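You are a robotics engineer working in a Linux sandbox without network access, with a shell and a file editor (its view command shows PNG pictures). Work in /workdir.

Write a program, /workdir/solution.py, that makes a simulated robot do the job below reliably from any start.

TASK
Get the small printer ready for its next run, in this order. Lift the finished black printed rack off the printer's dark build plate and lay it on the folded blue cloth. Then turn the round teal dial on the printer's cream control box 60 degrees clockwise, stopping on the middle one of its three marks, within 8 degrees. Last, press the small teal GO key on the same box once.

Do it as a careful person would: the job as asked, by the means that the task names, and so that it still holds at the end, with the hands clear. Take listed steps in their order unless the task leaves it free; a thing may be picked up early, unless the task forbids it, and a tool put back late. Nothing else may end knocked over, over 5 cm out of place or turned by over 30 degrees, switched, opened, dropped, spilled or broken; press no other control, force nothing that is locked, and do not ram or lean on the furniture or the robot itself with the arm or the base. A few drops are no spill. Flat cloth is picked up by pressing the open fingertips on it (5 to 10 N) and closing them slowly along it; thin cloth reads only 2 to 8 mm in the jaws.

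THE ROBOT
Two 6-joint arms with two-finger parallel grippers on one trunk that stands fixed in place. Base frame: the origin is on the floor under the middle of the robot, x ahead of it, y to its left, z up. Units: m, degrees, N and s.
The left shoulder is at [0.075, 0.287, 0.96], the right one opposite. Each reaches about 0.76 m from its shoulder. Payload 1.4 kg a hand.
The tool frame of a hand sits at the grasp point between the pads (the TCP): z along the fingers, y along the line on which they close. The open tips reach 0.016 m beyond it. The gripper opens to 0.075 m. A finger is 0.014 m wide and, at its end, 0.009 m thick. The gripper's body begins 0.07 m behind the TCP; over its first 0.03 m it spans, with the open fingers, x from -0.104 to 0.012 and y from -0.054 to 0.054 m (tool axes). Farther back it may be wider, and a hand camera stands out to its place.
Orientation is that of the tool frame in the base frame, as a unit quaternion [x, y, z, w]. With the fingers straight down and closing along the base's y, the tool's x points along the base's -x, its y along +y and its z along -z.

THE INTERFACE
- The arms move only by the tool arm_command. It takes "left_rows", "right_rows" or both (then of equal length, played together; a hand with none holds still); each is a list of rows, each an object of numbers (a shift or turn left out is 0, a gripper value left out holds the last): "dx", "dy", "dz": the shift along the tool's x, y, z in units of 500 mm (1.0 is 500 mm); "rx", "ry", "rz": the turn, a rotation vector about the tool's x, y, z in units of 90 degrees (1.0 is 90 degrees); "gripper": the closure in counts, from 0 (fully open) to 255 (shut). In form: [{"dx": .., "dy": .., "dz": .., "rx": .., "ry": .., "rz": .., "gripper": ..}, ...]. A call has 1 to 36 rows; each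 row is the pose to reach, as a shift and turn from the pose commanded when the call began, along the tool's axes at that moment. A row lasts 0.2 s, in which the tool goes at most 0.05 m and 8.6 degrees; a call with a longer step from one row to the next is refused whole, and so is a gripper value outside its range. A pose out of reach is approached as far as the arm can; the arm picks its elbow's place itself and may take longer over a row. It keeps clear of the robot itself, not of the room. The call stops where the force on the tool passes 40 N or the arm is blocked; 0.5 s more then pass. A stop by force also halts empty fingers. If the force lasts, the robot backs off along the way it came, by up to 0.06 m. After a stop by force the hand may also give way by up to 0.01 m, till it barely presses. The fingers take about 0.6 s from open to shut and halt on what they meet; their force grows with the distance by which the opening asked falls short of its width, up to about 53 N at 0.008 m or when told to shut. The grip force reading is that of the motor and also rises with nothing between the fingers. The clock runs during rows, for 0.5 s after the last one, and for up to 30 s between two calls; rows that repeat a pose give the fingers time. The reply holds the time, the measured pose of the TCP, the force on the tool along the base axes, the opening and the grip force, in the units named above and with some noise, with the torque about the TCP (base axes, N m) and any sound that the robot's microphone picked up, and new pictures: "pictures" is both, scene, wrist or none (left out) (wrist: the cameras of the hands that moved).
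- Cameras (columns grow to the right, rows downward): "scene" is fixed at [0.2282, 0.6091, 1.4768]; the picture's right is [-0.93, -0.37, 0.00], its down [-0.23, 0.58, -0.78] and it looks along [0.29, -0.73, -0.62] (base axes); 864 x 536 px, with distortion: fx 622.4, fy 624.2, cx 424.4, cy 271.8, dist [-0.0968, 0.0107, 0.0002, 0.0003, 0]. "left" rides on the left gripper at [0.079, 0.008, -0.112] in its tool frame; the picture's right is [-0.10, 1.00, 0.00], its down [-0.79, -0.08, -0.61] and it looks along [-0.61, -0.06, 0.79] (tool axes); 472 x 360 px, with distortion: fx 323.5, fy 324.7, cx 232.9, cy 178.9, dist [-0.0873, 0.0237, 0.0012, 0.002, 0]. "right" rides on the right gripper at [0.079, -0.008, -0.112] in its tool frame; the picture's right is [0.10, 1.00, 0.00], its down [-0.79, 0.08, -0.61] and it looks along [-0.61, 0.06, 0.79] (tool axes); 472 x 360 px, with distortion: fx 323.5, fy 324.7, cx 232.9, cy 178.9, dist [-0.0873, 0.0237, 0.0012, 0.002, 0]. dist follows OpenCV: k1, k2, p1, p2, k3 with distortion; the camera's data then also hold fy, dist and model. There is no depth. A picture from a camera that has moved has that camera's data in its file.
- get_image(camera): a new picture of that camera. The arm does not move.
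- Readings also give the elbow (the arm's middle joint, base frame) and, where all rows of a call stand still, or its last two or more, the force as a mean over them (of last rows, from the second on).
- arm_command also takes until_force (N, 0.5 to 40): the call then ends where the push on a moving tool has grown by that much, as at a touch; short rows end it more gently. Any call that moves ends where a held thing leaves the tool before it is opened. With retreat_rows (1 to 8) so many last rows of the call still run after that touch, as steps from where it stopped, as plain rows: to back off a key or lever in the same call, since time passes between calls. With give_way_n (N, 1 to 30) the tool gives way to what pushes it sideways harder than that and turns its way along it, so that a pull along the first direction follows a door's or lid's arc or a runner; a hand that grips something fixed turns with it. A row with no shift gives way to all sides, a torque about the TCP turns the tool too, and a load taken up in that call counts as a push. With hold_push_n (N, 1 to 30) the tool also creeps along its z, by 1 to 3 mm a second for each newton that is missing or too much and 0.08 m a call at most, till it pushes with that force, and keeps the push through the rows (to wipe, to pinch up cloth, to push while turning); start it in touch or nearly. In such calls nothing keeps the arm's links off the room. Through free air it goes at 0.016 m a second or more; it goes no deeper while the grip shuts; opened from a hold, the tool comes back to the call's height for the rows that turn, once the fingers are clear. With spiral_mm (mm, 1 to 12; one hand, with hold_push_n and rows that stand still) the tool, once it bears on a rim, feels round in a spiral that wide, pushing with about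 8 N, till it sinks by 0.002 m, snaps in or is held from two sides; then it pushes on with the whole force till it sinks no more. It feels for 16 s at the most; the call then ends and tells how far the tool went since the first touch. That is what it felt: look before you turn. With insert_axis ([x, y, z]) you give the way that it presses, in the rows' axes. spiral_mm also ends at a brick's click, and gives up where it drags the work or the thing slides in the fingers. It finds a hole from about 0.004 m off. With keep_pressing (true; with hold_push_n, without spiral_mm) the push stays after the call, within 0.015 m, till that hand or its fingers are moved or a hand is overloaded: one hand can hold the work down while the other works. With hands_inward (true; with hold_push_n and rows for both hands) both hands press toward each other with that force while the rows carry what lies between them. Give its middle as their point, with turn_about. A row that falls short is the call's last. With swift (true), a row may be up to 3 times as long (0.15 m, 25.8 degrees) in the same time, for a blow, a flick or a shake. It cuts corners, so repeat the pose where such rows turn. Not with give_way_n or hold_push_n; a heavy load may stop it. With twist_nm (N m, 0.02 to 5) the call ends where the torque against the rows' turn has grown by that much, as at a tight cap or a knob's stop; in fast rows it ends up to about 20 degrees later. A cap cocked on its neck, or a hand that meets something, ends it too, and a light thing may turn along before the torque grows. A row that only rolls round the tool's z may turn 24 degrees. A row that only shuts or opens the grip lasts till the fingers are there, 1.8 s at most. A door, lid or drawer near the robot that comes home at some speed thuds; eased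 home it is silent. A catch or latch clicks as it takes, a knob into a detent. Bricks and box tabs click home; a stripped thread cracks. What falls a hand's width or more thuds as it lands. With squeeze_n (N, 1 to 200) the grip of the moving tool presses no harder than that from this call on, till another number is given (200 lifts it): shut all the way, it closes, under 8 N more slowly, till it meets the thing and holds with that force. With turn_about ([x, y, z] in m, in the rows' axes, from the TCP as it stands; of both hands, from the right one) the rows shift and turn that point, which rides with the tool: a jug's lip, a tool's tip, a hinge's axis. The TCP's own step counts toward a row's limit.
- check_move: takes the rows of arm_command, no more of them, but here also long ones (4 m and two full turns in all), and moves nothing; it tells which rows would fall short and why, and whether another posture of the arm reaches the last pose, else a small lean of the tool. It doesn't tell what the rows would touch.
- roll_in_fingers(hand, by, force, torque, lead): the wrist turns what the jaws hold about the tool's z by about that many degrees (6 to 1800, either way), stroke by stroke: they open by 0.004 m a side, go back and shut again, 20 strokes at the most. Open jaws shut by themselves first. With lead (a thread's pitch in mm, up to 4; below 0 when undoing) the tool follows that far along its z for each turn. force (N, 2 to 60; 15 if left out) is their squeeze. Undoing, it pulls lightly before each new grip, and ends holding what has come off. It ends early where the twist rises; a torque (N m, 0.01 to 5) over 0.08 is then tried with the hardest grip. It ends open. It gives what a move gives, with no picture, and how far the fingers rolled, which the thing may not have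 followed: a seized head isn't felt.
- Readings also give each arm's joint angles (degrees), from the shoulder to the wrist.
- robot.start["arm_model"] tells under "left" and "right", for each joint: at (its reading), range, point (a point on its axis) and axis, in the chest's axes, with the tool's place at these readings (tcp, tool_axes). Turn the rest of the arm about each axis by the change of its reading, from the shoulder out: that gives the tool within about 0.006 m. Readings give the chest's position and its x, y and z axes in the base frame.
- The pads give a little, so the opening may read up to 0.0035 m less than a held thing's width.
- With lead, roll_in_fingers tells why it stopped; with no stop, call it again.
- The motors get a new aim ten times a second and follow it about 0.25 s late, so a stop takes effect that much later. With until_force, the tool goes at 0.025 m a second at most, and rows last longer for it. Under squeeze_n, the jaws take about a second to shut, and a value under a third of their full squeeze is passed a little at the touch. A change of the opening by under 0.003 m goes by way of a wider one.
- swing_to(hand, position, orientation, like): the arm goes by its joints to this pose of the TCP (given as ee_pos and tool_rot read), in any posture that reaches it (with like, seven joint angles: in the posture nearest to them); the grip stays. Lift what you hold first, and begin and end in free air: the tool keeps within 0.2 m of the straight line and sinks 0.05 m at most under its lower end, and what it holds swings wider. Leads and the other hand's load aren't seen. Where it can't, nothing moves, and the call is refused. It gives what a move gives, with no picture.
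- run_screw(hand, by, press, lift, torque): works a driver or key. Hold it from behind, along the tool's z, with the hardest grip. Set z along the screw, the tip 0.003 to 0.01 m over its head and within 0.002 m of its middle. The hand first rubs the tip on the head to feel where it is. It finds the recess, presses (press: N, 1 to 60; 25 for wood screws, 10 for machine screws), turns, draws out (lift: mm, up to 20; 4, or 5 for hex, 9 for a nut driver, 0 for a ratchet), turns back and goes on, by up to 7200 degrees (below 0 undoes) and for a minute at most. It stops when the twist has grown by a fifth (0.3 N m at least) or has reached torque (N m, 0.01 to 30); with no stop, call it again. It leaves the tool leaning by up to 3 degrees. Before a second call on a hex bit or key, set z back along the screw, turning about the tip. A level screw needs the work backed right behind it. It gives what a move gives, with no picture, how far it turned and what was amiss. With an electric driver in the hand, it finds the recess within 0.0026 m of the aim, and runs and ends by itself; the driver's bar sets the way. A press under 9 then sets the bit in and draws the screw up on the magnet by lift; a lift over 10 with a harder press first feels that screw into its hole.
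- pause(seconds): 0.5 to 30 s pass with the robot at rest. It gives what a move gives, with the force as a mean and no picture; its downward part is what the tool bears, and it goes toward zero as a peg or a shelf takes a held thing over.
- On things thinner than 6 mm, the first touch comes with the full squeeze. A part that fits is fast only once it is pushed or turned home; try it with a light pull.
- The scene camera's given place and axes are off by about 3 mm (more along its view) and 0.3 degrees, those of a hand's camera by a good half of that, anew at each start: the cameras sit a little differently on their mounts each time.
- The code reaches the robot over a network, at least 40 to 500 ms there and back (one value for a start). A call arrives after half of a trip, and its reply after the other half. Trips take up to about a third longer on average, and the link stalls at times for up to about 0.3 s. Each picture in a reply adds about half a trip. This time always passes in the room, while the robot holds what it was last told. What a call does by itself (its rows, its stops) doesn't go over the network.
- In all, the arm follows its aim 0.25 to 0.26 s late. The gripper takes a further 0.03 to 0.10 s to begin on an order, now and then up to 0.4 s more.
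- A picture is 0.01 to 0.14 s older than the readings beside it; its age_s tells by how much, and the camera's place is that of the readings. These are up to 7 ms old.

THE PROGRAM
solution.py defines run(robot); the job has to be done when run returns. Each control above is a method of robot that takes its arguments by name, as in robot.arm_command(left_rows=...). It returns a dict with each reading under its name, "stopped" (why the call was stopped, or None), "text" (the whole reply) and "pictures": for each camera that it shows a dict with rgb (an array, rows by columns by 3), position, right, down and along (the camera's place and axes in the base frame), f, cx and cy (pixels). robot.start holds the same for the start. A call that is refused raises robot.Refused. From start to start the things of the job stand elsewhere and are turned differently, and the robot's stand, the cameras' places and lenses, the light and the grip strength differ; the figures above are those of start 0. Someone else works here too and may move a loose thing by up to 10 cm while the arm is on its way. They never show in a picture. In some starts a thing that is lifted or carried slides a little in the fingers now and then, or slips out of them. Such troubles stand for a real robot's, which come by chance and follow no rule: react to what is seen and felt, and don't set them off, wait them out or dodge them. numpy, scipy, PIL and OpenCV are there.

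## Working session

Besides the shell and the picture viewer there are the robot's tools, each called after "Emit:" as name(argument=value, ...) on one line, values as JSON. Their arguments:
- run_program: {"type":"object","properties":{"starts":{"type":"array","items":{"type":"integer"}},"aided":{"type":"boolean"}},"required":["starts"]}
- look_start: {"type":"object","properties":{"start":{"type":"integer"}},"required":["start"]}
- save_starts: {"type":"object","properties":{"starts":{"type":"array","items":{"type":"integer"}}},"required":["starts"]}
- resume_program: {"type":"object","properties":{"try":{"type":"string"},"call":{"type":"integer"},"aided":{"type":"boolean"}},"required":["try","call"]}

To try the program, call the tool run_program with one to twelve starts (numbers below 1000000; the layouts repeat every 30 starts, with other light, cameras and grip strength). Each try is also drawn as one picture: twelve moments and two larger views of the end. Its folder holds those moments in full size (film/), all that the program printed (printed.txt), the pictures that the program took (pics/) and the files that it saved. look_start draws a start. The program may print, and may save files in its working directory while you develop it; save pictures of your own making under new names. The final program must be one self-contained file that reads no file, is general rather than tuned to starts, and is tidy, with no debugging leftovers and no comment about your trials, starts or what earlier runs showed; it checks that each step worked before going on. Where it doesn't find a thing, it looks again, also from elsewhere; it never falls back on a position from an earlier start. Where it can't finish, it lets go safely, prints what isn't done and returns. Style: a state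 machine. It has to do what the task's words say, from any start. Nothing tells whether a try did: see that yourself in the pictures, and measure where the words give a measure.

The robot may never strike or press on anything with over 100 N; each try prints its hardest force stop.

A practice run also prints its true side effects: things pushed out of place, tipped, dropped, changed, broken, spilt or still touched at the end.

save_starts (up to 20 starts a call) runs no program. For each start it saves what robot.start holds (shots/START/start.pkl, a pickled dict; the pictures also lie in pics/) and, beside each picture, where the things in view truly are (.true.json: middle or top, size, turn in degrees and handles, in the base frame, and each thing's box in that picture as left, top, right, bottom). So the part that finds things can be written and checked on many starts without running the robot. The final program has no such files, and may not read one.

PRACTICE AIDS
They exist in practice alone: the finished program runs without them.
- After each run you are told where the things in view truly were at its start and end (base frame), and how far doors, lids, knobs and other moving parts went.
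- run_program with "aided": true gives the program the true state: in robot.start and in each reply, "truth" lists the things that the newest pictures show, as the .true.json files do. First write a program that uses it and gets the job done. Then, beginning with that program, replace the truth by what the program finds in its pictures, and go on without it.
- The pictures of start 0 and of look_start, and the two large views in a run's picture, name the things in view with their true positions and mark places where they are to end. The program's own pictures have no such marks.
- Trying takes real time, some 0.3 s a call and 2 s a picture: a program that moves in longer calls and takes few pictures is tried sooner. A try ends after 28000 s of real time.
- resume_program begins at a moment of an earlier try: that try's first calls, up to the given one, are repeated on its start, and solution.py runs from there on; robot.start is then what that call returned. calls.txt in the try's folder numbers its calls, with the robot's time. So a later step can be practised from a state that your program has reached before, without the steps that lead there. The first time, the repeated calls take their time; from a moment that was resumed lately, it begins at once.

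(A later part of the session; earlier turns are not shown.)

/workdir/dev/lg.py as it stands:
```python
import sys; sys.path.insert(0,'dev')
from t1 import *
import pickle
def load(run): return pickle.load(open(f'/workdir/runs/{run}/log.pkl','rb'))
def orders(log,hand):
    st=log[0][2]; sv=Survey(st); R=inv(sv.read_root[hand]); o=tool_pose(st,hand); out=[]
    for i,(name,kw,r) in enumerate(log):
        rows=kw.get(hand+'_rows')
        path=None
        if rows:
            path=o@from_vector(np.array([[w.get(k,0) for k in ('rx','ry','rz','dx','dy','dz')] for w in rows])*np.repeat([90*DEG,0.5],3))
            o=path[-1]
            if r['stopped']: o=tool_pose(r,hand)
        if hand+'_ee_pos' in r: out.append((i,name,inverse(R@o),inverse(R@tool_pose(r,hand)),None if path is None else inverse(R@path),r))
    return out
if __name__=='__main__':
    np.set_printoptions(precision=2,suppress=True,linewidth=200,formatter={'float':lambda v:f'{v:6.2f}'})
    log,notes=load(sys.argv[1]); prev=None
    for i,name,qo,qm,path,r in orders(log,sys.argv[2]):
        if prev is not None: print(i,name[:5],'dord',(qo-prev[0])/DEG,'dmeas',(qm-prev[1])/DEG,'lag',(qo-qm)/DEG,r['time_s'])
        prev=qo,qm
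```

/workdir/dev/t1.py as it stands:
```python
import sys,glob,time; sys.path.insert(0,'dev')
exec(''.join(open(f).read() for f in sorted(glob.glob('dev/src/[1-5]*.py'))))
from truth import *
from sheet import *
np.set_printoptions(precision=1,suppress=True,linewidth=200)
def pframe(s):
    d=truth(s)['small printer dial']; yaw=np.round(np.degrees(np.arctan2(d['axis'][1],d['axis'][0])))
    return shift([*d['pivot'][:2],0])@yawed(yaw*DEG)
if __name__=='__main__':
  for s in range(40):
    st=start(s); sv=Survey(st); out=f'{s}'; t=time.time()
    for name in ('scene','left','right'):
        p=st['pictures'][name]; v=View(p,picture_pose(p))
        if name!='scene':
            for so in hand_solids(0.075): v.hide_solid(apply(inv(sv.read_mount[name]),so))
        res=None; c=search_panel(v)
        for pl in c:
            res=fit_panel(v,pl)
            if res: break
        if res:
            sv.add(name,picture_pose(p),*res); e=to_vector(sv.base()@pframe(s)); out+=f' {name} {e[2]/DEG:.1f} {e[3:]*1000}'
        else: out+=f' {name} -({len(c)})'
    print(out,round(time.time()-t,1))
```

```bash
cd /workdir; cat dev/src/80_job*; cat dev/ln.py dev/rp.py dev/l5.py
```

```text
# ---------------------------------------------------------------- the job

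class Job:
    """The state machine: each state does one step, checks it and returns the state that follows."""
    MOST_SETBACKS = 3
    PANEL_SIGHTINGS = 4

    def __init__(self, robot):
        self.cell = Cell(robot)
        self.arm = self.cell.arms["right"]      # the arm at work; the other one is parked
        self.open_steps = ["lay the rack on the cloth", "turn the dial to its middle mark", "press GO"]
        self.resume = self.find_printer         # the state to go on with after a setback
        self.rack_hint = np.array([0.06, -0.21, PLATE_Z])

    def run(self):
        state, setbacks = self.find_printer, 0
        while state:
            try:
                state = state()
            except (Trouble, self.cell.robot.Refused) as trouble:
                print(f"{state.__name__}: {trouble}")
                note('trouble', text=str(trouble))
                setbacks += 1
                state = self.recover if setbacks < self.MOST_SETBACKS else self.give_up if state != self.give_up else None
        print("Not done: " + "; ".join(self.open_steps) if self.open_steps else "The printer is ready.")

    # Looking.

    def look_at(self, target, earlier, near=0.20, far=0.30, **options):
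        """A hand picture of the target from a place unlike the earlier ones, to which it is added."""
        q = self.cell.viewpoints(self.arm, target, near, far, **options)
        if not len(q):
            q = self.cell.viewpoints(self.arm, target, near, far + 0.15, lowest=25 * DEG)
        if not len(q):
            raise Trouble("no place to look from")
        novelty = np.min([np.linalg.norm(q - other, axis=1) for other in earlier], 0) if earlier else 0
        earlier.append(q[np.argmax(novelty - 0.5 * np.linalg.norm(q - self.arm.joints(), axis=1))])
        self.arm.travel(earlier[-1])
        return self.cell.shoot(self.arm.hand)[0]

    def look_at_panel(self, earlier):
        return self.look_at(apply(PANEL, (0.025, -0.012, 0)), earlier, far=0.28)

    def park(self, arm):
        """Fold an arm up beside the robot."""
        side = 1 if arm.hand == "left" else -1
        q = np.array([[side * azimuth, -15, 95, 70, 0, 0] for azimuth in (45, 30, 60, 15, 75)]) * DEG
        goal = q[np.minimum(arm.clearance(q), 0.06).argmax()]
        if abs(goal - arm.joints()).max() > 10 * DEG:
            arm.travel(goal)

    def work_with(self, arm):
        """Park the other arm and calibrate this one on the panel."""
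        self.park(self.cell.partner(arm))
        self.arm, earlier = arm, []
        while self.cell.survey.count(arm.hand) < self.PANEL_SIGHTINGS:
            if len(earlier) >= 3 * self.PANEL_SIGHTINGS:
                raise Trouble(f"the {arm.hand} camera does not make out the control panel")
            note('panel', ok=bool(self.cell.sight_panel(self.look_at_panel(earlier))))

    def ablest(self, plan):
        """The arm for which a plan scores best; the one at work keeps the job unless the other is much better."""
        scores = {arm: plan(arm)[0] for arm in self.cell.arms.values()}
        if max(scores.values()) <= 0:
            raise Trouble("it is out of reach of both arms")
        return max(scores, key=lambda arm: scores[arm] + 0.5 * (arm is self.arm and scores[arm] > 0))

    def locate_cloth(self):
        cell, earlier = self.cell, []
        shots = cell.shoot("scene")
        for y in (0.23, 0.23, 0.33, 0.13, None):
            evidence = cloth_evidence([cell.view(shot) for shot in shots])
            cloth = search_cloth(evidence)
            match = cloth_match(evidence, cloth)
            note('cloth', cloth=cloth, match=match)
            if match > (0.72 if len(shots) < 3 else 0.35):
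                cell.cloth = cloth
                return
            if y is not None:
                shots.append(self.look_at(cloth[:3, 3] if match > 0.15 else np.array([0, y, DESK_Z]), earlier, 0.28, 0.38))
        raise Trouble("the cloth is not to be seen")

    def likeliest_rack(self, views, guesses=()):
        """The rack's pose by these pictures, and how well it fits them."""
        fits = [refine_rack(views, rack) for rack in [*guesses, *search_rack(views, shift(PLATE_Z * Z), PLATE)]]
        if max(fit for _, fit in fits) < 0.55:
            surfaces = [(shift(DESK_Z * Z), (DESK_EDGE_X, 0.16, -0.1, 0.5)), (PANEL, (-0.05, 0.1, -0.08, 0.06)),
                        (self.cell.cloth, (-0.1, 0.1, -0.1, 0.1))]
            fits += [refine_rack(views, rack) for surface in surfaces for rack in search_rack(views, *surface)]
        note('racks', fits=sorted(fits, key=lambda fit: -fit[1])[:3])
        return max(fits, key=lambda fit: fit[1])

    def locate_rack(self):
        cell, earlier = self.cell, []
        views = [cell.view(shot) for shot in cell.shoot("scene")]
        rack, fit = self.likeliest_rack(views)
        for _ in range(6):
            before = rack
            views = views[-2:] + [cell.view(self.look_at(rack[:3, 3] if fit > 0.5 else self.rack_hint, earlier, 0.22, 0.32))]
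            rack, fit = self.likeliest_rack(views, [before])
            if fit > 0.5 and len(earlier) > 1 and apart(rack, before) < 0.008:
                cell.rack = rack
                return
        raise Trouble("the rack is not to be seen")

    def read_dial(self):
        earlier = []
        for _ in range(6):
            view = self.cell.sight_panel(self.look_at_panel(earlier))
            angle = pointer_angle(view) if view else None
            note('pointer', angle=angle)
            if angle is not None:
                return angle
        raise Trouble("the dial's pointer is not to be seen")

    # Touching.

    def hover(self, touch):
        target = above(touch, HOVER)
        if self.arm.load is None:
            self.arm.travel(self.arm.solve(target)[0])
        else:
            self.arm.carry(target)
        self.arm.settle(target)

    def line_up(self, touch):
        """From the hover down to just above the thing."""
        self.arm.glide(above(touch, 0.03))
        self.arm.settle(above(touch, 0.03))

    def rise(self, height=HOVER):
        self.arm.trim = np.zeros(6)
        self.arm.glide(above(self.arm.tool(), height), pace=0.3)

    def holding_rack(self):
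        return 0.05 < self.arm.opening() < 0.071

    # The states.

    def find_printer(self):
        cell = self.cell
        if cell.sight_panel(("scene", cell.robot.start["pictures"]["scene"], cell.robot.start)):
            return self.find_things
        for arm in cell.arms.values():
            self.park(cell.partner(arm))
            self.arm, earlier = arm, []
            for y in (0, 0.12, -0.12, 0.25, -0.25):
                shot = self.look_at(np.array([0.53, y, 0.8]), earlier, 0.3, 0.42, room=0.02)
                if cell.sight_panel(shot) or cell.sight_panel(cell.shoot("scene")[0]):
                    return self.find_things
        raise Trouble("the control panel is not to be seen")

    def find_things(self):
        self.resume = self.find_things
        self.work_with(self.arm)
        self.locate_cloth()
        self.locate_rack()
        arm = self.ablest(lambda arm: plan_pick(arm, self.cell.rack, self.cell.cloth))
        if arm is not self.arm:
            self.arm = arm
            return self.find_things
        return self.pick_rack

    def pick_rack(self):
        cell, arm = self.cell, self.arm
        grip = plan_pick(arm, cell.rack, cell.cloth)[1]
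        touch = cell.rack @ grip
        arm.grip(FULL_OPENING)
        self.hover(touch)
        self.line_up(touch)
        views = [cell.view(shot) for shot in cell.shoot("scene", arm.hand)]
        note('hover', rack=cell.rack, grip=grip, fits=[refine_rack([v], cell.rack) for v in views])
        rack, fit = self.likeliest_rack(views, [cell.rack])
        if fit < 0.35 or apart(rack, cell.rack) > 0.02:
            raise Trouble("the rack is no longer where it was")
        height = arm.land(touch)
        note('down', height=height)
        if height > 0.012:
            raise Trouble("the fingers did not get down beside the rack")
        arm.grip(0)
        note('shut', opening=arm.opening(), tool=arm.tool(), touch=touch)
        if not self.holding_rack():
            raise Trouble("the fingers did not close on the rack")
        arm.load, cell.rack = inv(straightened(inv(cell.rack) @ arm.tool())), None
        self.rise()
        return self.lay_rack

    def lay_rack(self):
        cell, arm = self.cell, self.arm
        if not self.holding_rack():
            raise Trouble("the rack has slipped out")
        score, racks = plan_laying(arm, inv(arm.load)[None], cell.cloth)
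        touch = racks[0] @ inv(arm.load)
        self.hover(touch)
        evidence = cloth_evidence([cell.view(shot) for shot in cell.shoot("scene", arm.hand)])
        best = search_cloth(evidence)
        note('overcloth', here=cloth_match(evidence, cell.cloth), best=best, there=cloth_match(evidence, best), opening=arm.opening())
        if cloth_match(evidence, best) > cloth_match(evidence, cell.cloth) + 0.08:
            self.locate_cloth()
            return self.lay_rack
        self.line_up(touch)
        note('down', height=arm.land(touch), opening=arm.opening())
        arm.grip(FULL_OPENING)
        arm.load, cell.rack = None, racks[0]
        self.rise()
        return self.check_rack

    def check_rack(self):
        cell = self.cell
        views = [cell.view(self.look_at(cell.rack[:3, 3], [], 0.25, 0.35)), cell.view(cell.shoot("scene")[0])]
        evidence = cloth_evidence(views)
        cloth = search_cloth(evidence)
        rack, fit = refine_rack(views, cell.rack)
        note('laid', fit=fit, rack=rack, cloth=cloth, match=cloth_match(evidence, cloth))
        if fit < 0.5 or np.linalg.norm((rack - cloth)[:2, 3]) > 0.04:
            raise Trouble("the rack does not lie on the cloth")
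        self.open_steps.pop(0)
        self.resume = self.turn_dial
        return self.turn_dial

    def turn_dial(self):
        stroke = wrap(DIAL_MIDDLE_MARK - self.read_dial())
        if abs(stroke) < 3 * DEG:
            self.open_steps.pop(0)
            self.resume = self.press_go
            return self.press_go
        self.work_with(self.ablest(lambda arm: plan_dial(arm, stroke)))
        arm = self.arm
        touch = plan_dial(arm, stroke)[1]
        arm.grip(DIAL_OPENING)
        self.hover(touch)
        self.line_up(touch)
        note('down', height=arm.land(touch))
        arm.grip(0)
        note('shut', opening=arm.opening(), tool=arm.tool(), touch=touch)
        if abs(arm.opening() - 2 * DIAL_RADIUS) > 0.006:
            raise Trouble("the fingers did not close on the dial")
        arm.follow(on_dial(touch, np.linspace(0, stroke, 40)), pace=0.5)
        arm.grip(DIAL_OPENING)
        self.rise()
        arm.grip(FULL_OPENING)
        return self.turn_dial

    def press_go(self):
        self.work_with(self.ablest(plan_key))
        arm = self.arm
        before = display_text(self.cell.sight_panel(self.look_at_panel([])))
        touch = plan_key(arm)[1]
        arm.grip(0)
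        self.hover(touch)
        self.line_up(touch)
        arm.glide(above(touch, 0.008), pace=0.2)
        arm.settle(above(touch, 0.008))
        for k in range(8):
            arm.send(above(arm.order, np.array([-0.003, -0.006])))
            if "click" in str(self.cell.reply.get("heard")):
                break
        note('press', k=k, tool=arm.tool(), touch=touch)
        self.rise()
        arm.grip(FULL_OPENING)
        after = display_text(self.cell.sight_panel(self.look_at_panel([])))
        note('display', same=None if before is None or after is None else before @ after)
        self.open_steps.pop(0)
        self.resume = self.clear_away
        return self.clear_away

    def clear_away(self):
        self.park(self.arm)

    def recover(self):
        """Get the hand free and take up the open step again."""
        cell, arm = self.cell, self.arm
        cell.reply = cell.robot.pause(seconds=1)
        if arm.load is not None and self.holding_rack():
            self.rise(0.03)
            return self.lay_rack
        if arm.load is not None:
            self.rack_hint, arm.load = (arm.tool() @ arm.load)[:3, 3] * (1, 1, 0) + 0.8 * Z, None
        elif cell.rack is not None:
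            self.rack_hint = cell.rack[:3, 3]
        if arm.opening() > 0.01:
            arm.grip(min(arm.opening() + 0.02, FULL_OPENING))
        if arm.clearance(arm.joints()) < 0.025:
            self.rise()
        arm.grip(FULL_OPENING)
        return self.resume

    def give_up(self):
        return None


def run(robot):
    Job(robot).run()
from lg import *
np.set_printoptions(precision=1,suppress=True,linewidth=220)
def P(T): return f'({T[0,3]*1000:.0f},{T[1,3]*1000:.0f},{T[2,3]*1000:.0f};{yaw_of(T)/DEG:.1f})'
def show(v):
    if isinstance(v,np.ndarray) and v.shape==(4,4): return P(v)
    if isinstance(v,(list,tuple)): return '['+' '.join(show(x) for x in v)+']'
    if isinstance(v,(float,np.floating)): return f'{v:.3f}'
    return str(v)
if __name__=='__main__':
  for run in sys.argv[1:]:
    log,notes=load(run); print('==',run)
    for tag,i,kw in notes:
        r=next(l[2] for l in log[i-1::-1] if 'time_s' in l[2]); extra=''
        if 'touch' in kw:
            d=kw.pop('tool'); t=kw.pop('touch'); extra=f"off {(d-t)[:3,3]*1000} F {r['left_wrist_force']} {r['right_wrist_force']}"
        print(i,r['time_s'],tag,' '.join(f'{k}={show(v)}' for k,v in kw.items()),extra)
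    for i,(n,kw,r) in enumerate(log):
        if r.get('stopped') or any(w in r.get('text','').lower() for w in ('sound','click','beep','heard','thud')) and i: print(i,n,r.get('stopped'),[l for l in r['text'].split('\n') if any(w in l.lower() for w in ('sound','click','beep','heard','thud'))])
"""replay helpers: rebuild the cell from a log"""
from ln import *
exec(''.join(open(f).read() for f in sorted(glob.glob('dev/src/[6-7]*.py'))),globals())
class R: pass
def shots_of(log):
    out=[]; last=log[0][2]
    for i,(n,kw,r) in enumerate(log):
        if 'time_s' in r and 'left_ee_pos' in r: last=r
        if n=='get_image': out.append((i,(kw['camera'],r['pictures'][kw['camera']],last)))
    return out
def cell_of(log,notes,tags=('panel',),upto=10**9):
    r=R(); r.start=log[0][2]; c=Cell(r); c.sight_panel(('scene',r.start['pictures']['scene'],r.start))
    S=dict(shots_of(log))
    for tag,i,kw in notes:
        if tag in tags and i<=upto and i-1 in S: c.sight_panel(S[i-1])
    return c,S
gam=lambda im: np.clip(((im/255.)**0.6)*330,0,255).astype(np.uint8)
from rp import *
run=sys.argv[1]; a,b=int(sys.argv[2]),int(sys.argv[3]); hand=sys.argv[4] if len(sys.argv)>4 else 'right'
log,notes=load(run); c,S=cell_of(log,notes,('panel','pointer'),upto=a); root,off,_=c.survey.arm(hand)
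for i,name,qo,qm,path,r in orders(log,hand):
    if a<=i<=b:
        O,M=root@forward(qo+off),root@forward(qm+off)
        print(i,name[:5],r['time_s'],'order',O[:3,3]*1000,'meas',M[:3,3]*1000,'pitch %.1f yaw %.1f roll %.1f bend %.0f'%(np.degrees(np.arcsin(-M[2,2])),np.degrees(np.arctan2(-M[0,1],M[1,1])),np.degrees(M[2,1]),qm[2]/DEG),'F',r[hand+'_wrist_force'],r[hand+'_opening'])
```

```bash
cd /workdir; ls runs; cat dev/lg.py; python dev/ln.py 012_start4 012_start5 012_start6 012_start7 012_start8 012_start9 2>&1 | cut -c1-260
```

```text
003_start3
004_start3
005_start1
005_start15
006_start1
007_start0
008_start0
008_start5
009_start5
010_start1
011_start2
011_start3
012_start4
012_start5
012_start6
012_start7
012_start8
012_start9
import sys; sys.path.insert(0,'dev')
from t1 import *
import pickle
def load(run): return pickle.load(open(f'/workdir/runs/{run}/log.pkl','rb'))
def orders(log,hand):
    st=log[0][2]; sv=Survey(st); R=inv(sv.read_root[hand]); o=tool_pose(st,hand); out=[]
    for i,(name,kw,r) in enumerate(log):
        rows=kw.get(hand+'_rows')
        path=None
        if rows:
            path=o@from_vector(np.array([[w.get(k,0) for k in ('rx','ry','rz','dx','dy','dz')] for w in rows])*np.repeat([90*DEG,0.5],3))
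            o=path[-1]
            if r['stopped']: o=tool_pose(r,hand)
        if hand+'_ee_pos' in r: out.append((i,name,inverse(R@o),inverse(R@tool_pose(r,hand)),None if path is None else inverse(R@path),r))
    return out
if __name__=='__main__':
    np.set_printoptions(precision=2,suppress=True,linewidth=200,formatter={'float':lambda v:f'{v:6.2f}'})
    log,notes=load(sys.argv[1]); prev=None
    for i,name,qo,qm,path,r in orders(log,sys.argv[2]):
        if prev is not None: print(i,name[:5],'dord',(qo-prev[0])/DEG,'dmeas',(qm-prev[1])/DEG,'lag',(qo-qm)/DEG,r['time_s'])
        prev=qo,qm
== 012_start4
5 6.4 panel ok=True 
8 13.5 panel ok=True 
11 17.7 panel ok=True 
14 22.9 panel ok=True 
16 24.3 cloth cloth=(-10,220,780;0.0) match=0.810 
18 25.9 racks fits=[[(73,-190,850;-0.4) 0.603] [(-14,-261,850;90.0) 0.387] [(158,-93,850;-90.0) 0.292]] 
21 31.0 racks fits=[[(73,-190,850;-0.0) 0.663] [(73,-190,850;0.0) 0.661] [(36,-153,850;178.9) 0.370]] 
25 43.1 racks fits=[[(73,-190,850;-0.7) 0.632] [(73,-190,850;-0.7) 0.631] [(36,-153,850;179.5) 0.342]] 
38 64.6 hover rack=(73,-190,850;-0.7) grip=(-32,-0,12;180.0) fits=[[(73,-188,850;0.7) 0.459] [(83,-188,850;-0.7) 0.457]] 
38 64.6 racks fits=[[(-117,175,780;146.3) 0.500] [(-95,66,760;90.0) 0.404] [(-84,115,780;90.4) 0.379]] 
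38 64.6 trouble text=the rack is no longer where it was 
44 79.1 cloth cloth=(-10,220,780;0.0) match=0.810 
46 80.6 racks fits=[[(-117,175,780;146.6) 0.498] [(114,-101,850;90.4) 0.412] [(-95,66,760;90.0) 0.406]] 
49 91.1 racks fits=[[(-127,182,780;146.3) 0.536] [(73,-187,850;-0.1) 0.527] [(-117,175,780;146.6) 0.498]] 
53 108.3 racks fits=[[(73,-187,850;-0.1) 0.527] [(-128,183,780;146.3) 0.307] [(45,-85,815;177.3) 0.298]] 
56 123.8 racks fits=[[(74,-186,850;0.4) 0.695] [(74,-187,850;0.2) 0.695] [(78,-150,850;179.9) 0.306]] 
63 138.6 hover rack=(74,-186,850;0.4) grip=(-32,-0,12;180.0) fits=[[(73,-188,850;0.7) 0.448] [(73,-179,850;7.9) 0.605]] 
63 138.6 racks fits=[[(73,-188,850;1.4) 0.481] [(-95,66,760;90.0) 0.404] [(-84,115,780;90.4) 0.382]] 
65 149.9 down height=0.004 
66 151.1 shut opening=0.062 off [ 2.  -2.1  3.8] F [1.2, -0.1, 0.1] [-1.1, -0.3, 2.2]
73 162.3 overcloth here=0.348 best=(-10,218,780;84.0) there=0.360 opening=0.062 
78 169.3 down height=0.000 opening=0.062 
85 178.6 laid fit=0.782 rack=(-8,218,780;29.6) cloth=(-18,220,780;0.0) match=0.454 
88 182.7 pointer angle=1.050 
96 194.8 down height=0.001 
97 196.0 shut opening=0.032 off [-0.9 -0.5  0.7] F [0.3, 0.6, 0.1] [-3.4, -2.0, 4.4]
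104 209.0 pointer angle=0.030 
115 223.8 press k=1 off [ 1.1 -1.3  0.5] F [-0.2, -0.2, 0.0] [-7.4, -1.4, 2.7]
120 230.7 display same=0.278 
97 arm_command None ['heard: click']
114 arm_command None ['heard: click']
== 012_start5
5 9.0 panel ok=True 
9 18.0 panel ok=True 
12 22.3 panel ok=True 
15 27.5 panel ok=True 
17 29.5 cloth cloth=(-18,220,780;45.0) match=0.075 
20 34.6 cloth cloth=(-16,234,780;45.0) match=0.873 
22 36.8 racks fits=[[(15,-182,850;-82.8) 0.858] [(196,-265,850;-90.0) 0.394] [(50,-175,850;97.1) 0.313]] 
25 43.4 racks fits=[[(12,-184,850;-82.4) 0.667] [(12,-183,850;-82.6) 0.667] [(179,-226,850;-88.9) 0.276]] 
29 55.6 racks fits=[[(16,-183,850;-83.2) 0.614] [(16,-184,850;-83.1) 0.612] [(16,-184,850;-83.1) 0.611]] 
34 73.7 panel ok=True 
37 81.2 panel ok=True 
40 86.1 panel ok=True 
43 90.3 panel ok=True 
45 92.5 cloth cloth=(-18,220,780;45.0) match=0.454 
48 97.8 cloth cloth=(-20,226,780;45.0) match=0.875 
50 100.0 racks fits=[[(15,-182,850;-82.8) 0.865] [(196,-265,850;-90.0) 0.400] [(50,-175,850;97.1) 0.313]] 
53 106.4 racks fits=[[(15,-186,850;-82.4) 0.716] [(15,-186,850;-82.4) 0.716] [(15,-186,850;-82.5) 0.714]] 
57 119.1 racks fits=[[(16,-187,850;-83.9) 0.667] [(15,-187,850;-84.0) 0.663] [(16,-187,850;-83.9) 0.663]] 
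70 141.9 hover rack=(16,-187,850;-83.9) grip=(-72,-0,14;180.0) fits=[[(15,-182,850;-82.8) 0.846] [(16,-195,850;-86.1) 0.403]] 
70 141.9 racks fits=[[(15,-181,850;-83.6) 0.539] [(15,-181,850;-83.6) 0.538] [(15,-181,850;-83.6) 0.537]] 
74 157.0 down height=0.004 
75 158.9 shut opening=0.062 off [ 0.3 -4.   4.9] F [1.7, -0.8, 2.5] [1.5, 0.1, 0.4]
82 172.1 overcloth here=0.741 best=(-20,222,780;45.0) there=0.743 opening=0.062 
85 178.6 down height=-0.002 opening=0.062 
92 188.6 laid fit=0.712 rack=(-20,230,780;-5.0) cloth=(-22,226,780;48.0) match=0.513 
95 193.5 pointer angle=1.048 
110 218.1 down height=0.002 
111 219.6 shut opening=0.033 off [ 2.3 -2.7  2.6] F [-3.2, 1.5, 4.3] [0.6, -0.4, 0.0]
118 234.0 pointer angle=0.023 
130 253.1 press k=2 off [-0.2 -4.5  1.7] F [6.0, -4.0, 2.0] [0.8, 0.4, -0.1]
135 260.5 display same=None 
111 arm_command None ['heard: click']
129 arm_command None ['heard: click, click']
== 012_start6
5 6.8 panel ok=True 
8 13.8 panel ok=True 
11 18.2 panel ok=True 
14 23.3 panel ok=True 
16 24.9 cloth cloth=(-26,196,780;81.0) match=0.656 
19 28.5 cloth cloth=(-28,198,780;81.0) match=0.945 
21 30.1 racks fits=[[(6,-174,850;86.6) 0.701] [(198,-187,850;90.1) 0.465] [(-29,-174,850;-92.9) 0.403]] 
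24 35.6 racks fits=[[(7,-175,850;87.0) 0.672] [(7,-175,850;87.0) 0.672] [(7,-176,850;87.0) 0.671]] 
28 46.7 racks fits=[[(12,-174,850;87.0) 0.577] [(12,-174,850;87.0) 0.576] [(16,-106,850;85.9) 0.323]] 
34 61.1 hover rack=(12,-174,850;87.0) grip=(72,2,14;12.0) fits=[[(7,-174,850;86.6) 0.693] [(11,-175,850;87.0) 0.466]] 
34 61.1 racks fits=[[(10,-174,850;87.0) 0.532] [(10,-173,850;87.0) 0.532] [(10,-173,850;87.1) 0.529]] 
37 73.4 down height=0.004 
38 75.1 shut opening=0.064 off [ 3.  -3.2  2.9] F [0.5, -0.1, 0.8] [-2.6, -2.1, 1.5]
46 89.3 overcloth here=0.590 best=(-30,196,780;0.0) there=0.592 opening=0.064 
50 95.4 down height=0.001 opening=0.064 
57 104.7 laid fit=0.332 rack=(-17,191,780;-149.7) cloth=(-34,196,780;84.0) match=0.540 
57 104.7 trouble text=the rack does not lie on the cloth 
62 110.2 cloth cloth=(-28,196,780;81.0) match=0.426 
65 113.2 cloth cloth=(-34,196,780;84.0) match=0.556 
69 122.9 cloth cloth=(-32,198,780;81.0) match=0.600 
71 124.5 racks fits=[[(-14,199,760;-156.0) 0.698] [(-10,185,780;-155.6) 0.679] [(198,-196,850;90.1) 0.495]] 
74 134.1 racks fits=[[(-11,188,780;-155.6) 0.823] [(-11,188,780;-155.6) 0.820] [(-11,188,780;-155.7) 0.816]] 
78 152.7 racks fits=[[(-11,188,780;-156.0) 0.662] [(198,-196,850;90.1) 0.495] [(-19,-264,850;90.0) 0.426]] 
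85 173.7 hover rack=(-11,188,780;-156.0) grip=(-0,-0,17;-0.0) fits=[[(-8,182,780;-159.9) 0.521] [(-11,184,780;-156.0) 0.834]] 
85 173.7 racks fits=[[(-11,184,780;-156.0) 0.681] [(-7,-277,850;80.7) nan] [(-34,-180,850;-92.1) nan]] 
88 180.4 down height=0.002 
89 182.0 shut opening=0.062 off [1.5 0.9 1.6] F [0.4, 0.6, 0.9] [-2.1, -2.0, 5.0]
97 193.5 overcloth here=0.439 best=(-28,198,780;81.0) there=0.446 opening=0.062 
103 201.3 down height=0.002 opening=0.062 
110 208.7 laid fit=0.853 rack=(-31,202,780;126.7) cloth=(-30,198,780;81.0) match=0.508 
113 213.1 pointer angle=1.051 
123 227.9 down height=0.002 
124 229.1 shut opening=0.032 off [2.5 0.3 1.7] F [0.4, 0.4, 0.0] [-2.6, -1.8, 3.8]
131 241.3 pointer angle=0.008 
142 257.9 press k=1 off [ 0.4 -0.1  0.1] F [0.5, 0.0, 0.2] [-0.7, -1.4, 2.7]
147 264.0 display same=0.272 
124 arm_command None ['heard: click']
141 arm_command None ['heard: click']
== 012_start7
5 7.7 panel ok=True 
9 16.3 panel ok=True 
12 20.8 panel ok=True 
15 26.1 panel ok=True 
17 28.0 cloth cloth=(-36,144,780;0.0) match=0.338 
20 32.1 cloth cloth=(-38,146,780;0.0) match=0.931 
22 34.1 racks fits=[[(50,150,780;92.6) 0.544] [(72,-187,850;-0.2) 0.520] [(40,119,780;-86.6) 0.459]] 
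25 44.4 racks fits=[[(72,-187,850;-0.2) 0.520] [(-110,160,760;85.9) 0.447] [(-21,-188,850;90.0) 0.375]] 
29 62.4 racks fits=[[(73,-188,850;-0.2) 0.648] [(74,-187,850;0.0) 0.645] [(69,-150,850;178.9) 0.238]] 
36 78.0 hover rack=(73,-188,850;-0.2) grip=(-48,-0,12;180.0) fits=[[(72,-188,850;0.1) 0.541] [(68,-180,850;5.1) 0.584]] 
36 78.0 racks fits=[[(69,-187,850;0.5) 0.513] [(48,58,760;87.0) 0.412] [(57,3,820;88.2) 0.398]] 
38 89.9 down height=0.004 
39 91.8 shut opening=0.062 off [ 2.6 -2.   3.6] F [0.4, 0.2, 1.2] [1.6, 0.4, 1.9]
46 102.7 overcloth here=0.513 best=(-36,142,780;0.0) there=0.520 opening=0.062 
52 112.0 down height=-0.002 opening=0.062 
59 122.6 laid fit=0.795 rack=(-41,147,780;45.7) cloth=(-40,144,780;0.0) match=0.506 
62 127.0 pointer angle=1.047 
70 140.5 down height=0.002 
71 142.0 shut opening=0.032 off [0.4 0.5 1.8] F [0.1, 0.8, 1.1] [3.1, 1.8, 5.0]
78 155.0 pointer angle=0.014 
93 179.3 press k=1 off [-0.9 -1.   0.8] F [0.6, 0.3, -0.8] [0.4, 0.4, 3.0]
98 186.2 display same=None 
71 arm_command None ['heard: click']
92 arm_command None ['heard: click']
== 012_start8
5 6.7 panel ok=True 
8 13.8 panel ok=True 
11 18.6 panel ok=True 
14 24.5 panel ok=True 
16 26.3 cloth cloth=(-12,184,780;30.0) match=0.317 
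19 30.3 cloth cloth=(-12,186,780;30.0) match=0.898 
21 32.2 racks fits=[[(23,-194,850;94.1) 0.935] [(-13,-204,850;-85.9) 0.424] [(197,-232,850;90.4) 0.383]] 
24 38.2 racks fits=[[(23,-196,850;94.1) 0.759] [(23,-196,850;94.1) 0.759] [(23,-196,850;94.1) 0.758]] 
28 50.2 racks fits=[[(23,-195,850;94.4) 0.733] [(23,-195,850;94.4) 0.730] [(23,-195,850;94.5) 0.730]] 
38 70.2 hover rack=(23,-195,850;94.4) grip=(8,-0,15;-0.0) fits=[[(23,-194,850;94.1) 0.729] [(25,-196,850;95.1) 0.431]] 
38 70.2 racks fits=[[(24,-195,850;93.4) 0.498] [(24,-195,850;93.7) 0.497] [(-63,481,760;45.4) 0.464]] 
42 84.5 down height=0.005 
43 85.9 shut opening=0.062 off [ 5. -4.  4.] F [1.5, 0.3, 0.6] [-3.3, -1.3, 1.0]
49 96.3 overcloth here=0.612 best=(-10,188,780;36.0) there=0.630 opening=0.062 
53 103.0 down height=0.000 opening=0.062 
60 112.1 laid fit=0.719 rack=(-11,187,780;158.6) cloth=(-14,186,780;33.0) match=0.529 
63 116.7 pointer angle=1.049 
71 130.7 down height=0.001 
72 132.0 shut opening=0.032 off [1.6 0.6 0.8] F [0.7, 0.5, 0.7] [-2.0, -1.1, 5.0]
79 144.5 pointer angle=-0.009 
92 164.7 press k=2 off [ 0.8 -0.8 -0.8] F [0.8, 0.7, 0.2] [-0.9, 0.4, 4.2]
97 171.4 display same=0.284 
72 arm_command None ['heard: click']
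91 arm_command None ['heard: click']
== 012_start9
5 7.5 panel ok=True 
8 14.6 panel ok=True 
11 18.9 panel ok=True 
14 23.9 panel ok=True 
16 25.5 cloth cloth=(150,554,780;21.0) match=0.000 
19 29.8 cloth cloth=(-2,270,780;45.0) match=0.861 
21 31.6 racks fits=[[(72,-187,850;0.0) 0.937] [(190,-278,850;-90.7) 0.311] [(20,-99,850;91.1) 0.267]] 
24 37.7 racks fits=[[(72,-189,850;0.0) 0.747] [(72,-189,850;-0.0) 0.746] [(72,-189,850;-0.3) 0.746]] 
28 50.0 racks fits=[[(72,-189,850;0.0) 0.745] [(72,-190,850;0.0) 0.744] [(72,-190,850;0.0) 0.744]] 
35 66.2 hover rack=(72,-189,850;0.0) grip=(-24,-0,14;180.0) fits=[[(72,-187,850;0.0) 0.452] [(84,-182,850;1.8) 0.532]] 
35 66.2 racks fits=[[(82,-185,850;-0.3) 0.445] [(-37,507,760;45.0) 0.324] [(189,-211,850;-89.8) 0.280]] 
37 78.2 down height=0.003 
38 80.0 shut opening=0.063 off [ 2.  -0.8  2.6] F [1.4, 1.4, 0.3] [-6.5, -1.8, 1.6]
45 91.9 overcloth here=0.853 best=(-2,264,780;45.0) there=0.880 opening=0.062 
52 101.6 down height=0.000 opening=0.062 
59 110.8 laid fit=0.889 rack=(2,272,780;0.4) cloth=(-4,264,780;39.0) match=0.487 
62 115.4 pointer angle=1.047 
69 127.4 down height=0.000 
70 128.7 shut opening=0.033 off [ 1.4 -1.1  1. ] F [1.4, 0.0, 1.0] [-1.2, 0.7, 2.0]
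77 141.4 pointer angle=0.014 
94 165.8 press k=3 off [ 4.7 -0.8  0.4] F [0.5, -0.1, 0.2] [2.5, 0.9, 3.3]
99 172.6 display same=0.279 
70 arm_command None ['heard: click']
93 arm_command None ['heard: click']
```

```bash
cd /workdir; ls runs/012_start5; cat runs/012_start5/printed.txt; ls runs/012_start5/film runs/012_start5/pics | head -60; python dev/l5.py 012_start5 118 135 left
```

```text
calls.txt
film
film.png
log.pkl
pics
printed.txt
solution.py
solution.py:549: RuntimeWarning: invalid value encountered in divide
  normals = -runs ** 2 / (abs(runs) + 1e-9) / abs(runs).sum()
The printer is ready.
runs/012_start5/film:
00_0s.png
01_21s.png
02_37s.png
03_56s.png
04_80s.png
05_93s.png
06_114s.png
07_141s.png
08_166s.png
09_189s.png
10_237s.png
11_267s.png

runs/012_start5/pics:
000_left.json
000_left.png
000_right.json
000_right.png
000_scene.json
000_scene.png
005_right.json
005_right.png
010_right.json
010_right.png
014_right.json
014_right.png
018_right.json
018_right.png
020_scene.json
020_scene.png
023_right.json
023_right.png
026_scene.json
026_scene.png
030_right.json
030_right.png
036_right.json
036_right.png
043_left.json
043_left.png
047_left.json
047_left.png
051_left.json
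051_left.png
054_left.json
054_left.png
057_scene.json
057_scene.png
061_left.json
061_left.png
063_scene.json
063_scene.png
067_left.json
067_left.png
072_left.json
072_left.png
087_scene.json
087_scene.png
088_left.json
118 arm_c 236.9 order [ 12.3  27.4 885.4] meas [ 11.8  26.4 890.4] pitch 65.9 yaw -108.7 roll 15.5 bend 32 F [-6.8, 2.2, -0.5] 0.075
119 pause 238.2 order [ 12.3  27.4 885.4] meas [ 11.9  26.4 890.5] pitch 65.9 yaw -108.5 roll 15.5 bend 32 F [-4.4, 1.1, 0.0] 0.075
121 arm_c 240.8 order [ 12.3  27.4 885.4] meas [ 11.6  27.4 884. ] pitch 66.2 yaw -108.4 roll 15.3 bend 33 F [3.1, -1.9, 1.0] 0.0
122 arm_c 242.8 order [-16.6 -45.  861.9] meas [-14.6 -44.1 868. ] pitch 50.3 yaw -90.3 roll 19.6 bend 34 F [-8.0, 6.2, -0.3] 0.0
123 arm_c 244.2 order [-18.6 -45.9 855.8] meas [-17.1 -46.7 862.4] pitch 50.0 yaw -89.8 roll 19.4 bend 34 F [-11.1, 8.9, -1.1] 0.0
124 arm_c 245.5 order [-18.1 -44.2 855.4] meas [-16.6 -45.6 861.3] pitch 50.2 yaw -89.6 roll 19.7 bend 34 F [-1.8, 2.7, 0.6] 0.0
125 arm_c 247.3 order [-18.1 -44.3 835.4] meas [-16.3 -45.8 844.7] pitch 50.1 yaw -89.6 roll 19.7 bend 37 F [7.0, -4.3, 1.4] 0.0
126 arm_c 249.1 order [-18.  -44.3 813.4] meas [-17.  -45.5 820.3] pitch 50.3 yaw -89.8 roll 19.7 bend 39 F [-6.0, 5.1, 2.0] 0.0
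127 arm_c 250.4 order [-18.  -44.2 807.4] meas [-16.8 -46.9 817. ] pitch 49.9 yaw -89.6 roll 19.7 bend 39 F [0.0, -0.3, 1.0] 0.0
128 arm_c 251.6 order [-17.9 -44.2 801.4] meas [-16.4 -48.  815.1] pitch 49.7 yaw -89.4 roll 19.8 bend 39 F [4.9, -3.5, 2.4] 0.0
129 arm_c 253.1 order [-17.9 -44.1 795.4] meas [-16.8 -49.6 813.7] pitch 49.2 yaw -89.3 roll 20.0 bend 39 F [6.0, -4.0, 2.0] 0.0
130 arm_c 255.5 order [-16.8 -49.5 863.7] meas [-16.8 -48.5 853.6] pitch 50.1 yaw -89.7 roll 19.8 bend 33 F [12.0, -9.0, -0.9] 0.0
131 arm_c 257.1 order [-16.8 -49.5 863.7] meas [-16.5 -47.2 855.6] pitch 50.2 yaw -89.7 roll 19.8 bend 34 F [1.0, 0.0, -1.5] 0.075
132 arm_c 259.1 order [-13.3  43.6 895.6] meas [-12.4  42.4 887.8] pitch 58.5 yaw -97.7 roll 25.3 bend 50 F [-0.7, 0.6, 0.1] 0.075
133 pause 260.5 order [-13.3  43.6 895.6] meas [-12.7  42.5 887.8] pitch 58.5 yaw -97.8 roll 25.3 bend 50 F [5.0, -3.2, -0.2] 0.075
135 arm_c 266.7 order [  65.3  554.5 1020.7] meas [  67.7  553.6 1021.9] pitch 73.1 yaw -0.2 roll 0.6 bend 94 F [3.2, 1.6, 3.3] 0.075
```

```bash
cd /workdir; cat > /tmp/a.py <<'E'
import sys; sys.path.insert(0,'dev')
from ln import *
log,notes=load('012_start5')
for i in (127,128,129,130): print(i,log[i][0],{k:(v if not k.endswith('rows') else len(v)) for k,v in log[i][1].items()}); print(log[i][2]['text']); print()
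E
python /tmp/a.py; cat shots/5/*.true.json 2>/dev/null | head -80; ls shots/5 shots/5/pics
```

```text
127 arm_command {'left_rows': 2}
time_s: 250.4
left_ee_pos: [0.5904, -0.0313, 0.8214]
left_tool_rot: [0.395, 0.846, 0.024, 0.356]
left_wrist_force: [0.0, -0.3, 1.0]
left_ft_torque: [0.01, 0.06, -0.05]
left_opening: 0.0
left_grasp_force: 42.1
left_joint angles: [35.8, 62.9, 0.0, 53.1, 23.2, 99.7, -17.9]
left_elbow: [0.2671, 0.1508, 1.0795]
right_ee_pos: [0.2302, -0.4713, 1.0213]
right_tool_rot: [0.384, 0.906, -0.077, 0.162]
right_wrist_force: [0.2, -0.6, 0.0]
right_ft_torque: [-0.06, 0.0, -0.01]
right_opening: 0.0753
right_grasp_force: 0.2
right_joint angles: [-44.4, -15.3, 0.0, 108.3, 66.3, 91.4, 1.3]
right_elbow: [0.026, -0.2665, 1.2139]
left joints allow a turn about the tool's z of: [100.0, -140.0]
chest position: [-0.0002, 0.0, 0.9601]
chest axes: [[1.0, 0.0, 0.0], [0.0, 1.0, 0.0], [0.0, 0.0, 1.0]]

128 arm_command {'left_rows': 2}
time_s: 251.6
left_ee_pos: [0.5914, -0.0318, 0.8196]
left_tool_rot: [0.394, 0.846, 0.024, 0.358]
left_wrist_force: [4.9, -3.5, 2.4]
left_ft_torque: [0.01, 0.11, -0.01]
left_opening: 0.0
left_grasp_force: 41.7
left_joint angles: [35.8, 63.1, 0.0, 53.2, 22.5, 99.7, -17.9]
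left_elbow: [0.2684, 0.1513, 1.0789]
right_ee_pos: [0.2302, -0.4713, 1.0213]
right_tool_rot: [0.384, 0.906, -0.077, 0.162]
right_wrist_force: [0.3, -0.9, 0.1]
right_ft_torque: [-0.02, -0.01, -0.02]
right_opening: 0.0753
right_grasp_force: 0.1
right_joint angles: [-44.4, -15.3, 0.0, 108.3, 66.3, 91.4, 1.3]
right_elbow: [0.026, -0.2665, 1.2139]
left joints allow a turn about the tool's z of: [100.0, -140.0]
chest position: [-0.0002, 0.0, 0.9601]
chest axes: [[1.0, 0.0, 0.0], [0.0, 1.0, 0.0], [0.0, 0.0, 1.0]]

129 arm_command {'left_rows': 2}
time_s: 253.1
left_ee_pos: [0.5922, -0.0332, 0.8182]
left_tool_rot: [0.394, 0.845, 0.025, 0.362]
left_wrist_force: [6.0, -4.0, 2.0]
left_ft_torque: [0.06, 0.14, -0.07]
left_opening: 0.0
left_grasp_force: 41.5
left_joint angles: [35.9, 63.2, 0.0, 53.5, 21.7, 100.0, -17.9]
left_elbow: [0.2657, 0.1491, 1.0786]
right_ee_pos: [0.2302, -0.4713, 1.0213]
right_tool_rot: [0.384, 0.906, -0.077, 0.162]
right_wrist_force: [0.8, 0.4, -0.1]
right_ft_torque: [-0.03, 0.04, -0.01]
right_opening: 0.0753
right_grasp_force: 0.1
right_joint angles: [-44.4, -15.3, 0.0, 108.3, 66.4, 91.4, 1.3]
right_elbow: [0.026, -0.2665, 1.2139]
left joints allow a turn about the tool's z of: [100.0, -140.0]
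chest position: [-0.0003, 0.0, 0.9601]
chest axes: [[1.0, 0.0, 0.0001], [0.0, 1.0, 0.0], [-0.0001, 0.0, 1.0]]
heard: click, click

130 arm_command {'left_rows': 8}
time_s: 255.5
left_ee_pos: [0.5914, -0.032, 0.858]
left_tool_rot: [0.396, 0.847, 0.025, 0.355]
left_wrist_force: [12.0, -9.0, -0.9]
left_ft_torque: [0.07, 0.09, -0.04]
left_opening: 0.0
left_grasp_force: 41.9
left_joint angles: [35.8, 61.6, 0.0, 47.1, 30.6, 99.9, -17.9]
left_elbow: [0.2631, 0.1521, 1.087]
right_ee_pos: [0.2304, -0.4712, 1.0212]
right_tool_rot: [0.384, 0.906, -0.077, 0.162]
right_wrist_force: [0.2, -0.9, -0.5]
right_ft_torque: [-0.06, 0.0, 0.02]
right_opening: 0.0753
right_grasp_force: 0.0
right_joint angles: [-44.4, -15.3, 0.0, 108.3, 66.4, 91.4, 1.3]
right_elbow: [0.026, -0.2665, 1.2139]
left joints allow a turn about the tool's z of: [100.0, -140.0]
chest position: [-0.0002, 0.0, 0.9601]
chest axes: [[1.0, 0.0, 0.0], [0.0, 1.0, 0.0], [0.0, 0.0, 1.0]]

shots/5:
pics
start.pkl

shots/5/pics:
000_left.json
000_left.png
000_left.true.json
000_right.json
000_right.png
000_right.true.json
000_scene.json
000_scene.png
000_scene.true.json
```

```bash
cd /workdir; ls runs/012_start5/pics | tail -12; cat shots/5/pics/000_scene.true.json | head -c 2500; tail -20 runs/012_start5/calls.txt | cut -c1-200
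```

```text
111_left.json
111_left.png
113_scene.json
113_scene.png
116_left.json
116_left.png
142_left.json
142_left.png
146_left.json
146_left.png
161_left.json
161_left.png
{"time_s": 0.0, "things": [{"name": "printed tool rack", "centre": [0.71, -0.1, 0.86], "size": [0.168, 0.063, 0.02], "yaw": -38.0, "tilt": 0, "foot_top_z": [0.85, 0.87], "box": [471, 357, 569, 482]}, {"name": "folded cleaning cloth", "centre": [0.399, 0.171, 0.77], "size": [0.161, 0.168, 0.02], "yaw": -178.0, "tilt": 0, "foot_top_z": [0.759, 0.781], "box": [360, 203, 478, 295]}, {"name": "small printer dial", "centre": [0.57, 0.017, 0.803], "handles": [[0.57, 0.017, 0.806]], "moves": "turns", "axis": [0.24, 0.24, -0.94], "pivot": [0.571, 0.019, 0.799], "now": 0.0, "shut_open": [0.0, 120.0], "box": [454, 324, 477, 346]}, {"name": "go key", "centre": [0.597, -0.023, 0.794], "handles": [[0.597, -0.024, 0.796]], "moves": "slides", "axis": [0.24, 0.24, -0.94], "now": -0.0, "shut_open": [0.0, 0.002], "box": [464, 360, 472, 371]}, {"name": "usb stick", "centre": [0.403, 0.424, 0.764], "size": [0.058, 0.018, 0.009], "yaw": -25.0, "tilt": 0, "foot_top_z": [0.76, 0.769], "box": [476, 159, 500, 178]}, {"name": "small printer feed tube", "centre": [0.691, 0.158, 1.117], "corners": [[0.677, 0.292, 0.818], [0.624, 0.2, 1.176], [0.733, 0.055, 1.272], [0.776, 0.058, 1.103]], "top_z": 1.315, "box": [584, -4, 671, 266]}, {"name": "small printer type key", "centre": [0.62, -0.003, 0.805], "handles": [[0.62, -0.004, 0.807]], "moves": "slides", "axis": [0.24, 0.24, -0.94], "now": -0.0, "shut_open": [0.0, 0.002], "box": [484, 352, 493, 364]}, {"name": "crimson pla spool", "centre": [0.59, 0.379, 0.81], "size": [0.2, 0.2, 0.062], "yaw": -25.0, "tilt": 0, "foot_top_z": [0.779, 0.841], "box": [513, 149, 630, 250]}, {"name":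 "brass nozzle", "centre": [0.454, 0.475, 0.769], "size": [0.008, 0.007, 0.011], "yaw": -45.0, "tilt": 0, "foot_top_z": [0.764, 0.775]}]}116 234.0 s pause
117 234.4 s get_image
118 236.9 s arm_command
119 238.2 s pause
120 238.5 s get_image
121 240.8 s arm_command
122 242.8 s arm_command
123 244.2 s arm_command
124 245.5 s arm_command
125 247.3 s arm_command
126 249.1 s arm_command
127 250.4 s arm_command
128 251.6 s arm_command
129 253.1 s arm_command
130 255.5 s arm_command
131 257.1 s arm_command
132 259.1 s arm_command
133 260.5 s pause
134 260.8 s get_image
135 266.7 s arm_command
```

View /workdir/runs/012_start5/film.png

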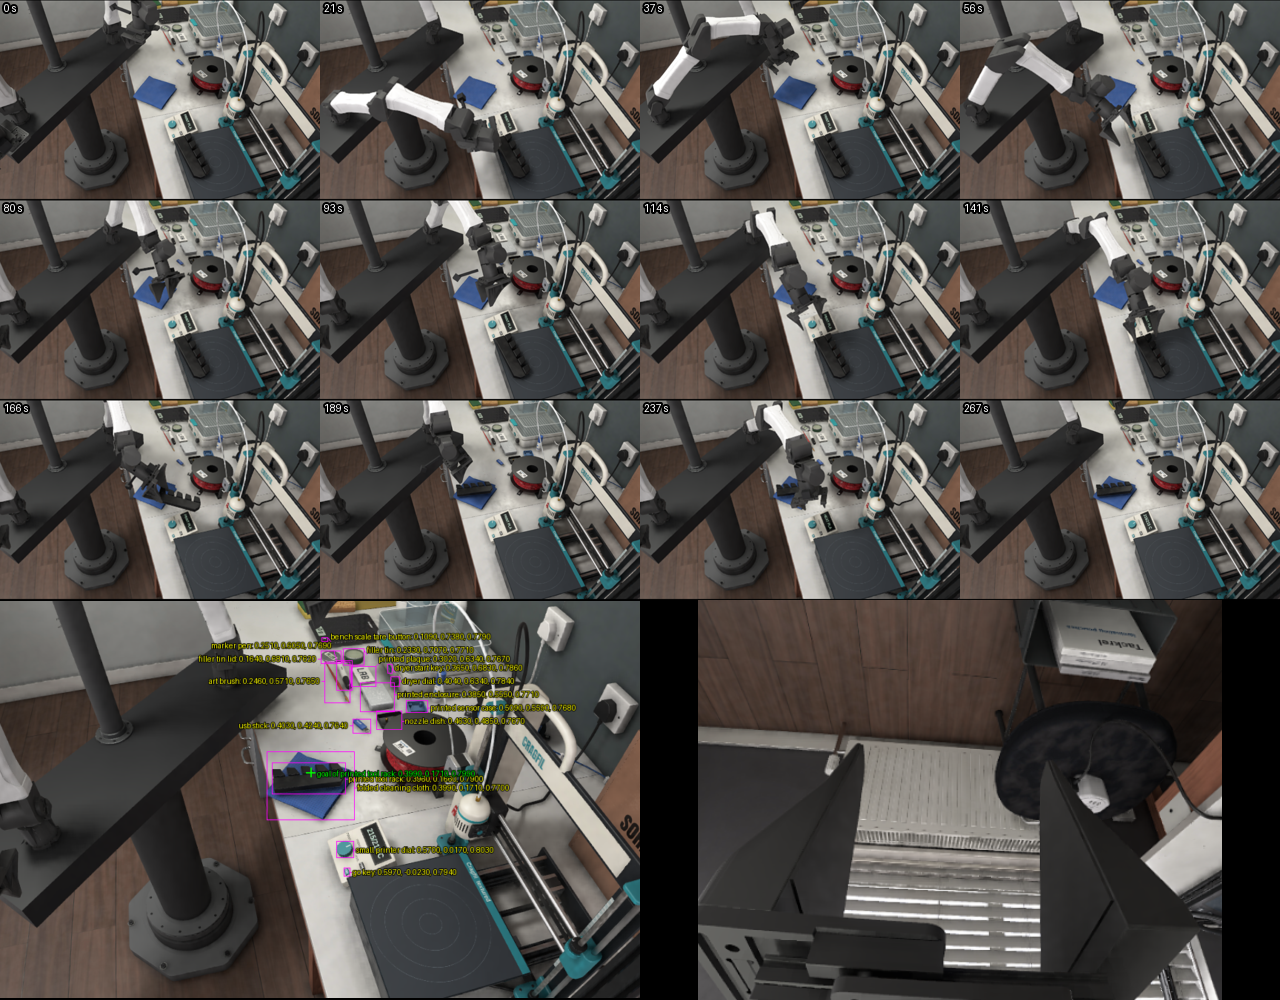

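```bash
cd /workdir; cat > solution.py <<'E'
import numpy as np
from scipy.spatial.transform import Rotation as R
def run(robot):
    r=robot.start; h='left'
    ax=R.from_quat(r[h+'_tool_rot']).as_matrix()
    def go(zs,**kw):
        rows=[dict(zip(('dx','dy','dz'),map(float,ax.T@np.array([0,0,z/1000])/0.5))) for z in zs]
        r=robot.arm_command(**{h+'_rows':rows},**kw)
        print(np.round(zs[-1]),len(zs),r['time_s'],r[h+'_ee_pos'],r[h+'_wrist_force'],r.get('heard'),r['stopped'])
        return r
    for k in range(3): go([-3,-6],pictures='wrist' if k else 'none')
    go([-3,-6],pictures='wrist')
    go([12,24,30],pictures='wrist')
    go([-3,-6])
    for depth in (18,24,30,36):
        for step in (3,6,12):
            n=int(np.ceil(depth/step))
            print('depth',depth,'step',step)
            go(list(-np.linspace(0,depth,n+1)[1:])+[-depth,-depth/2,0,6])
            go([-3,-6])
    go([20,40,60],pictures='both')
E
```

```text
(no output)
```

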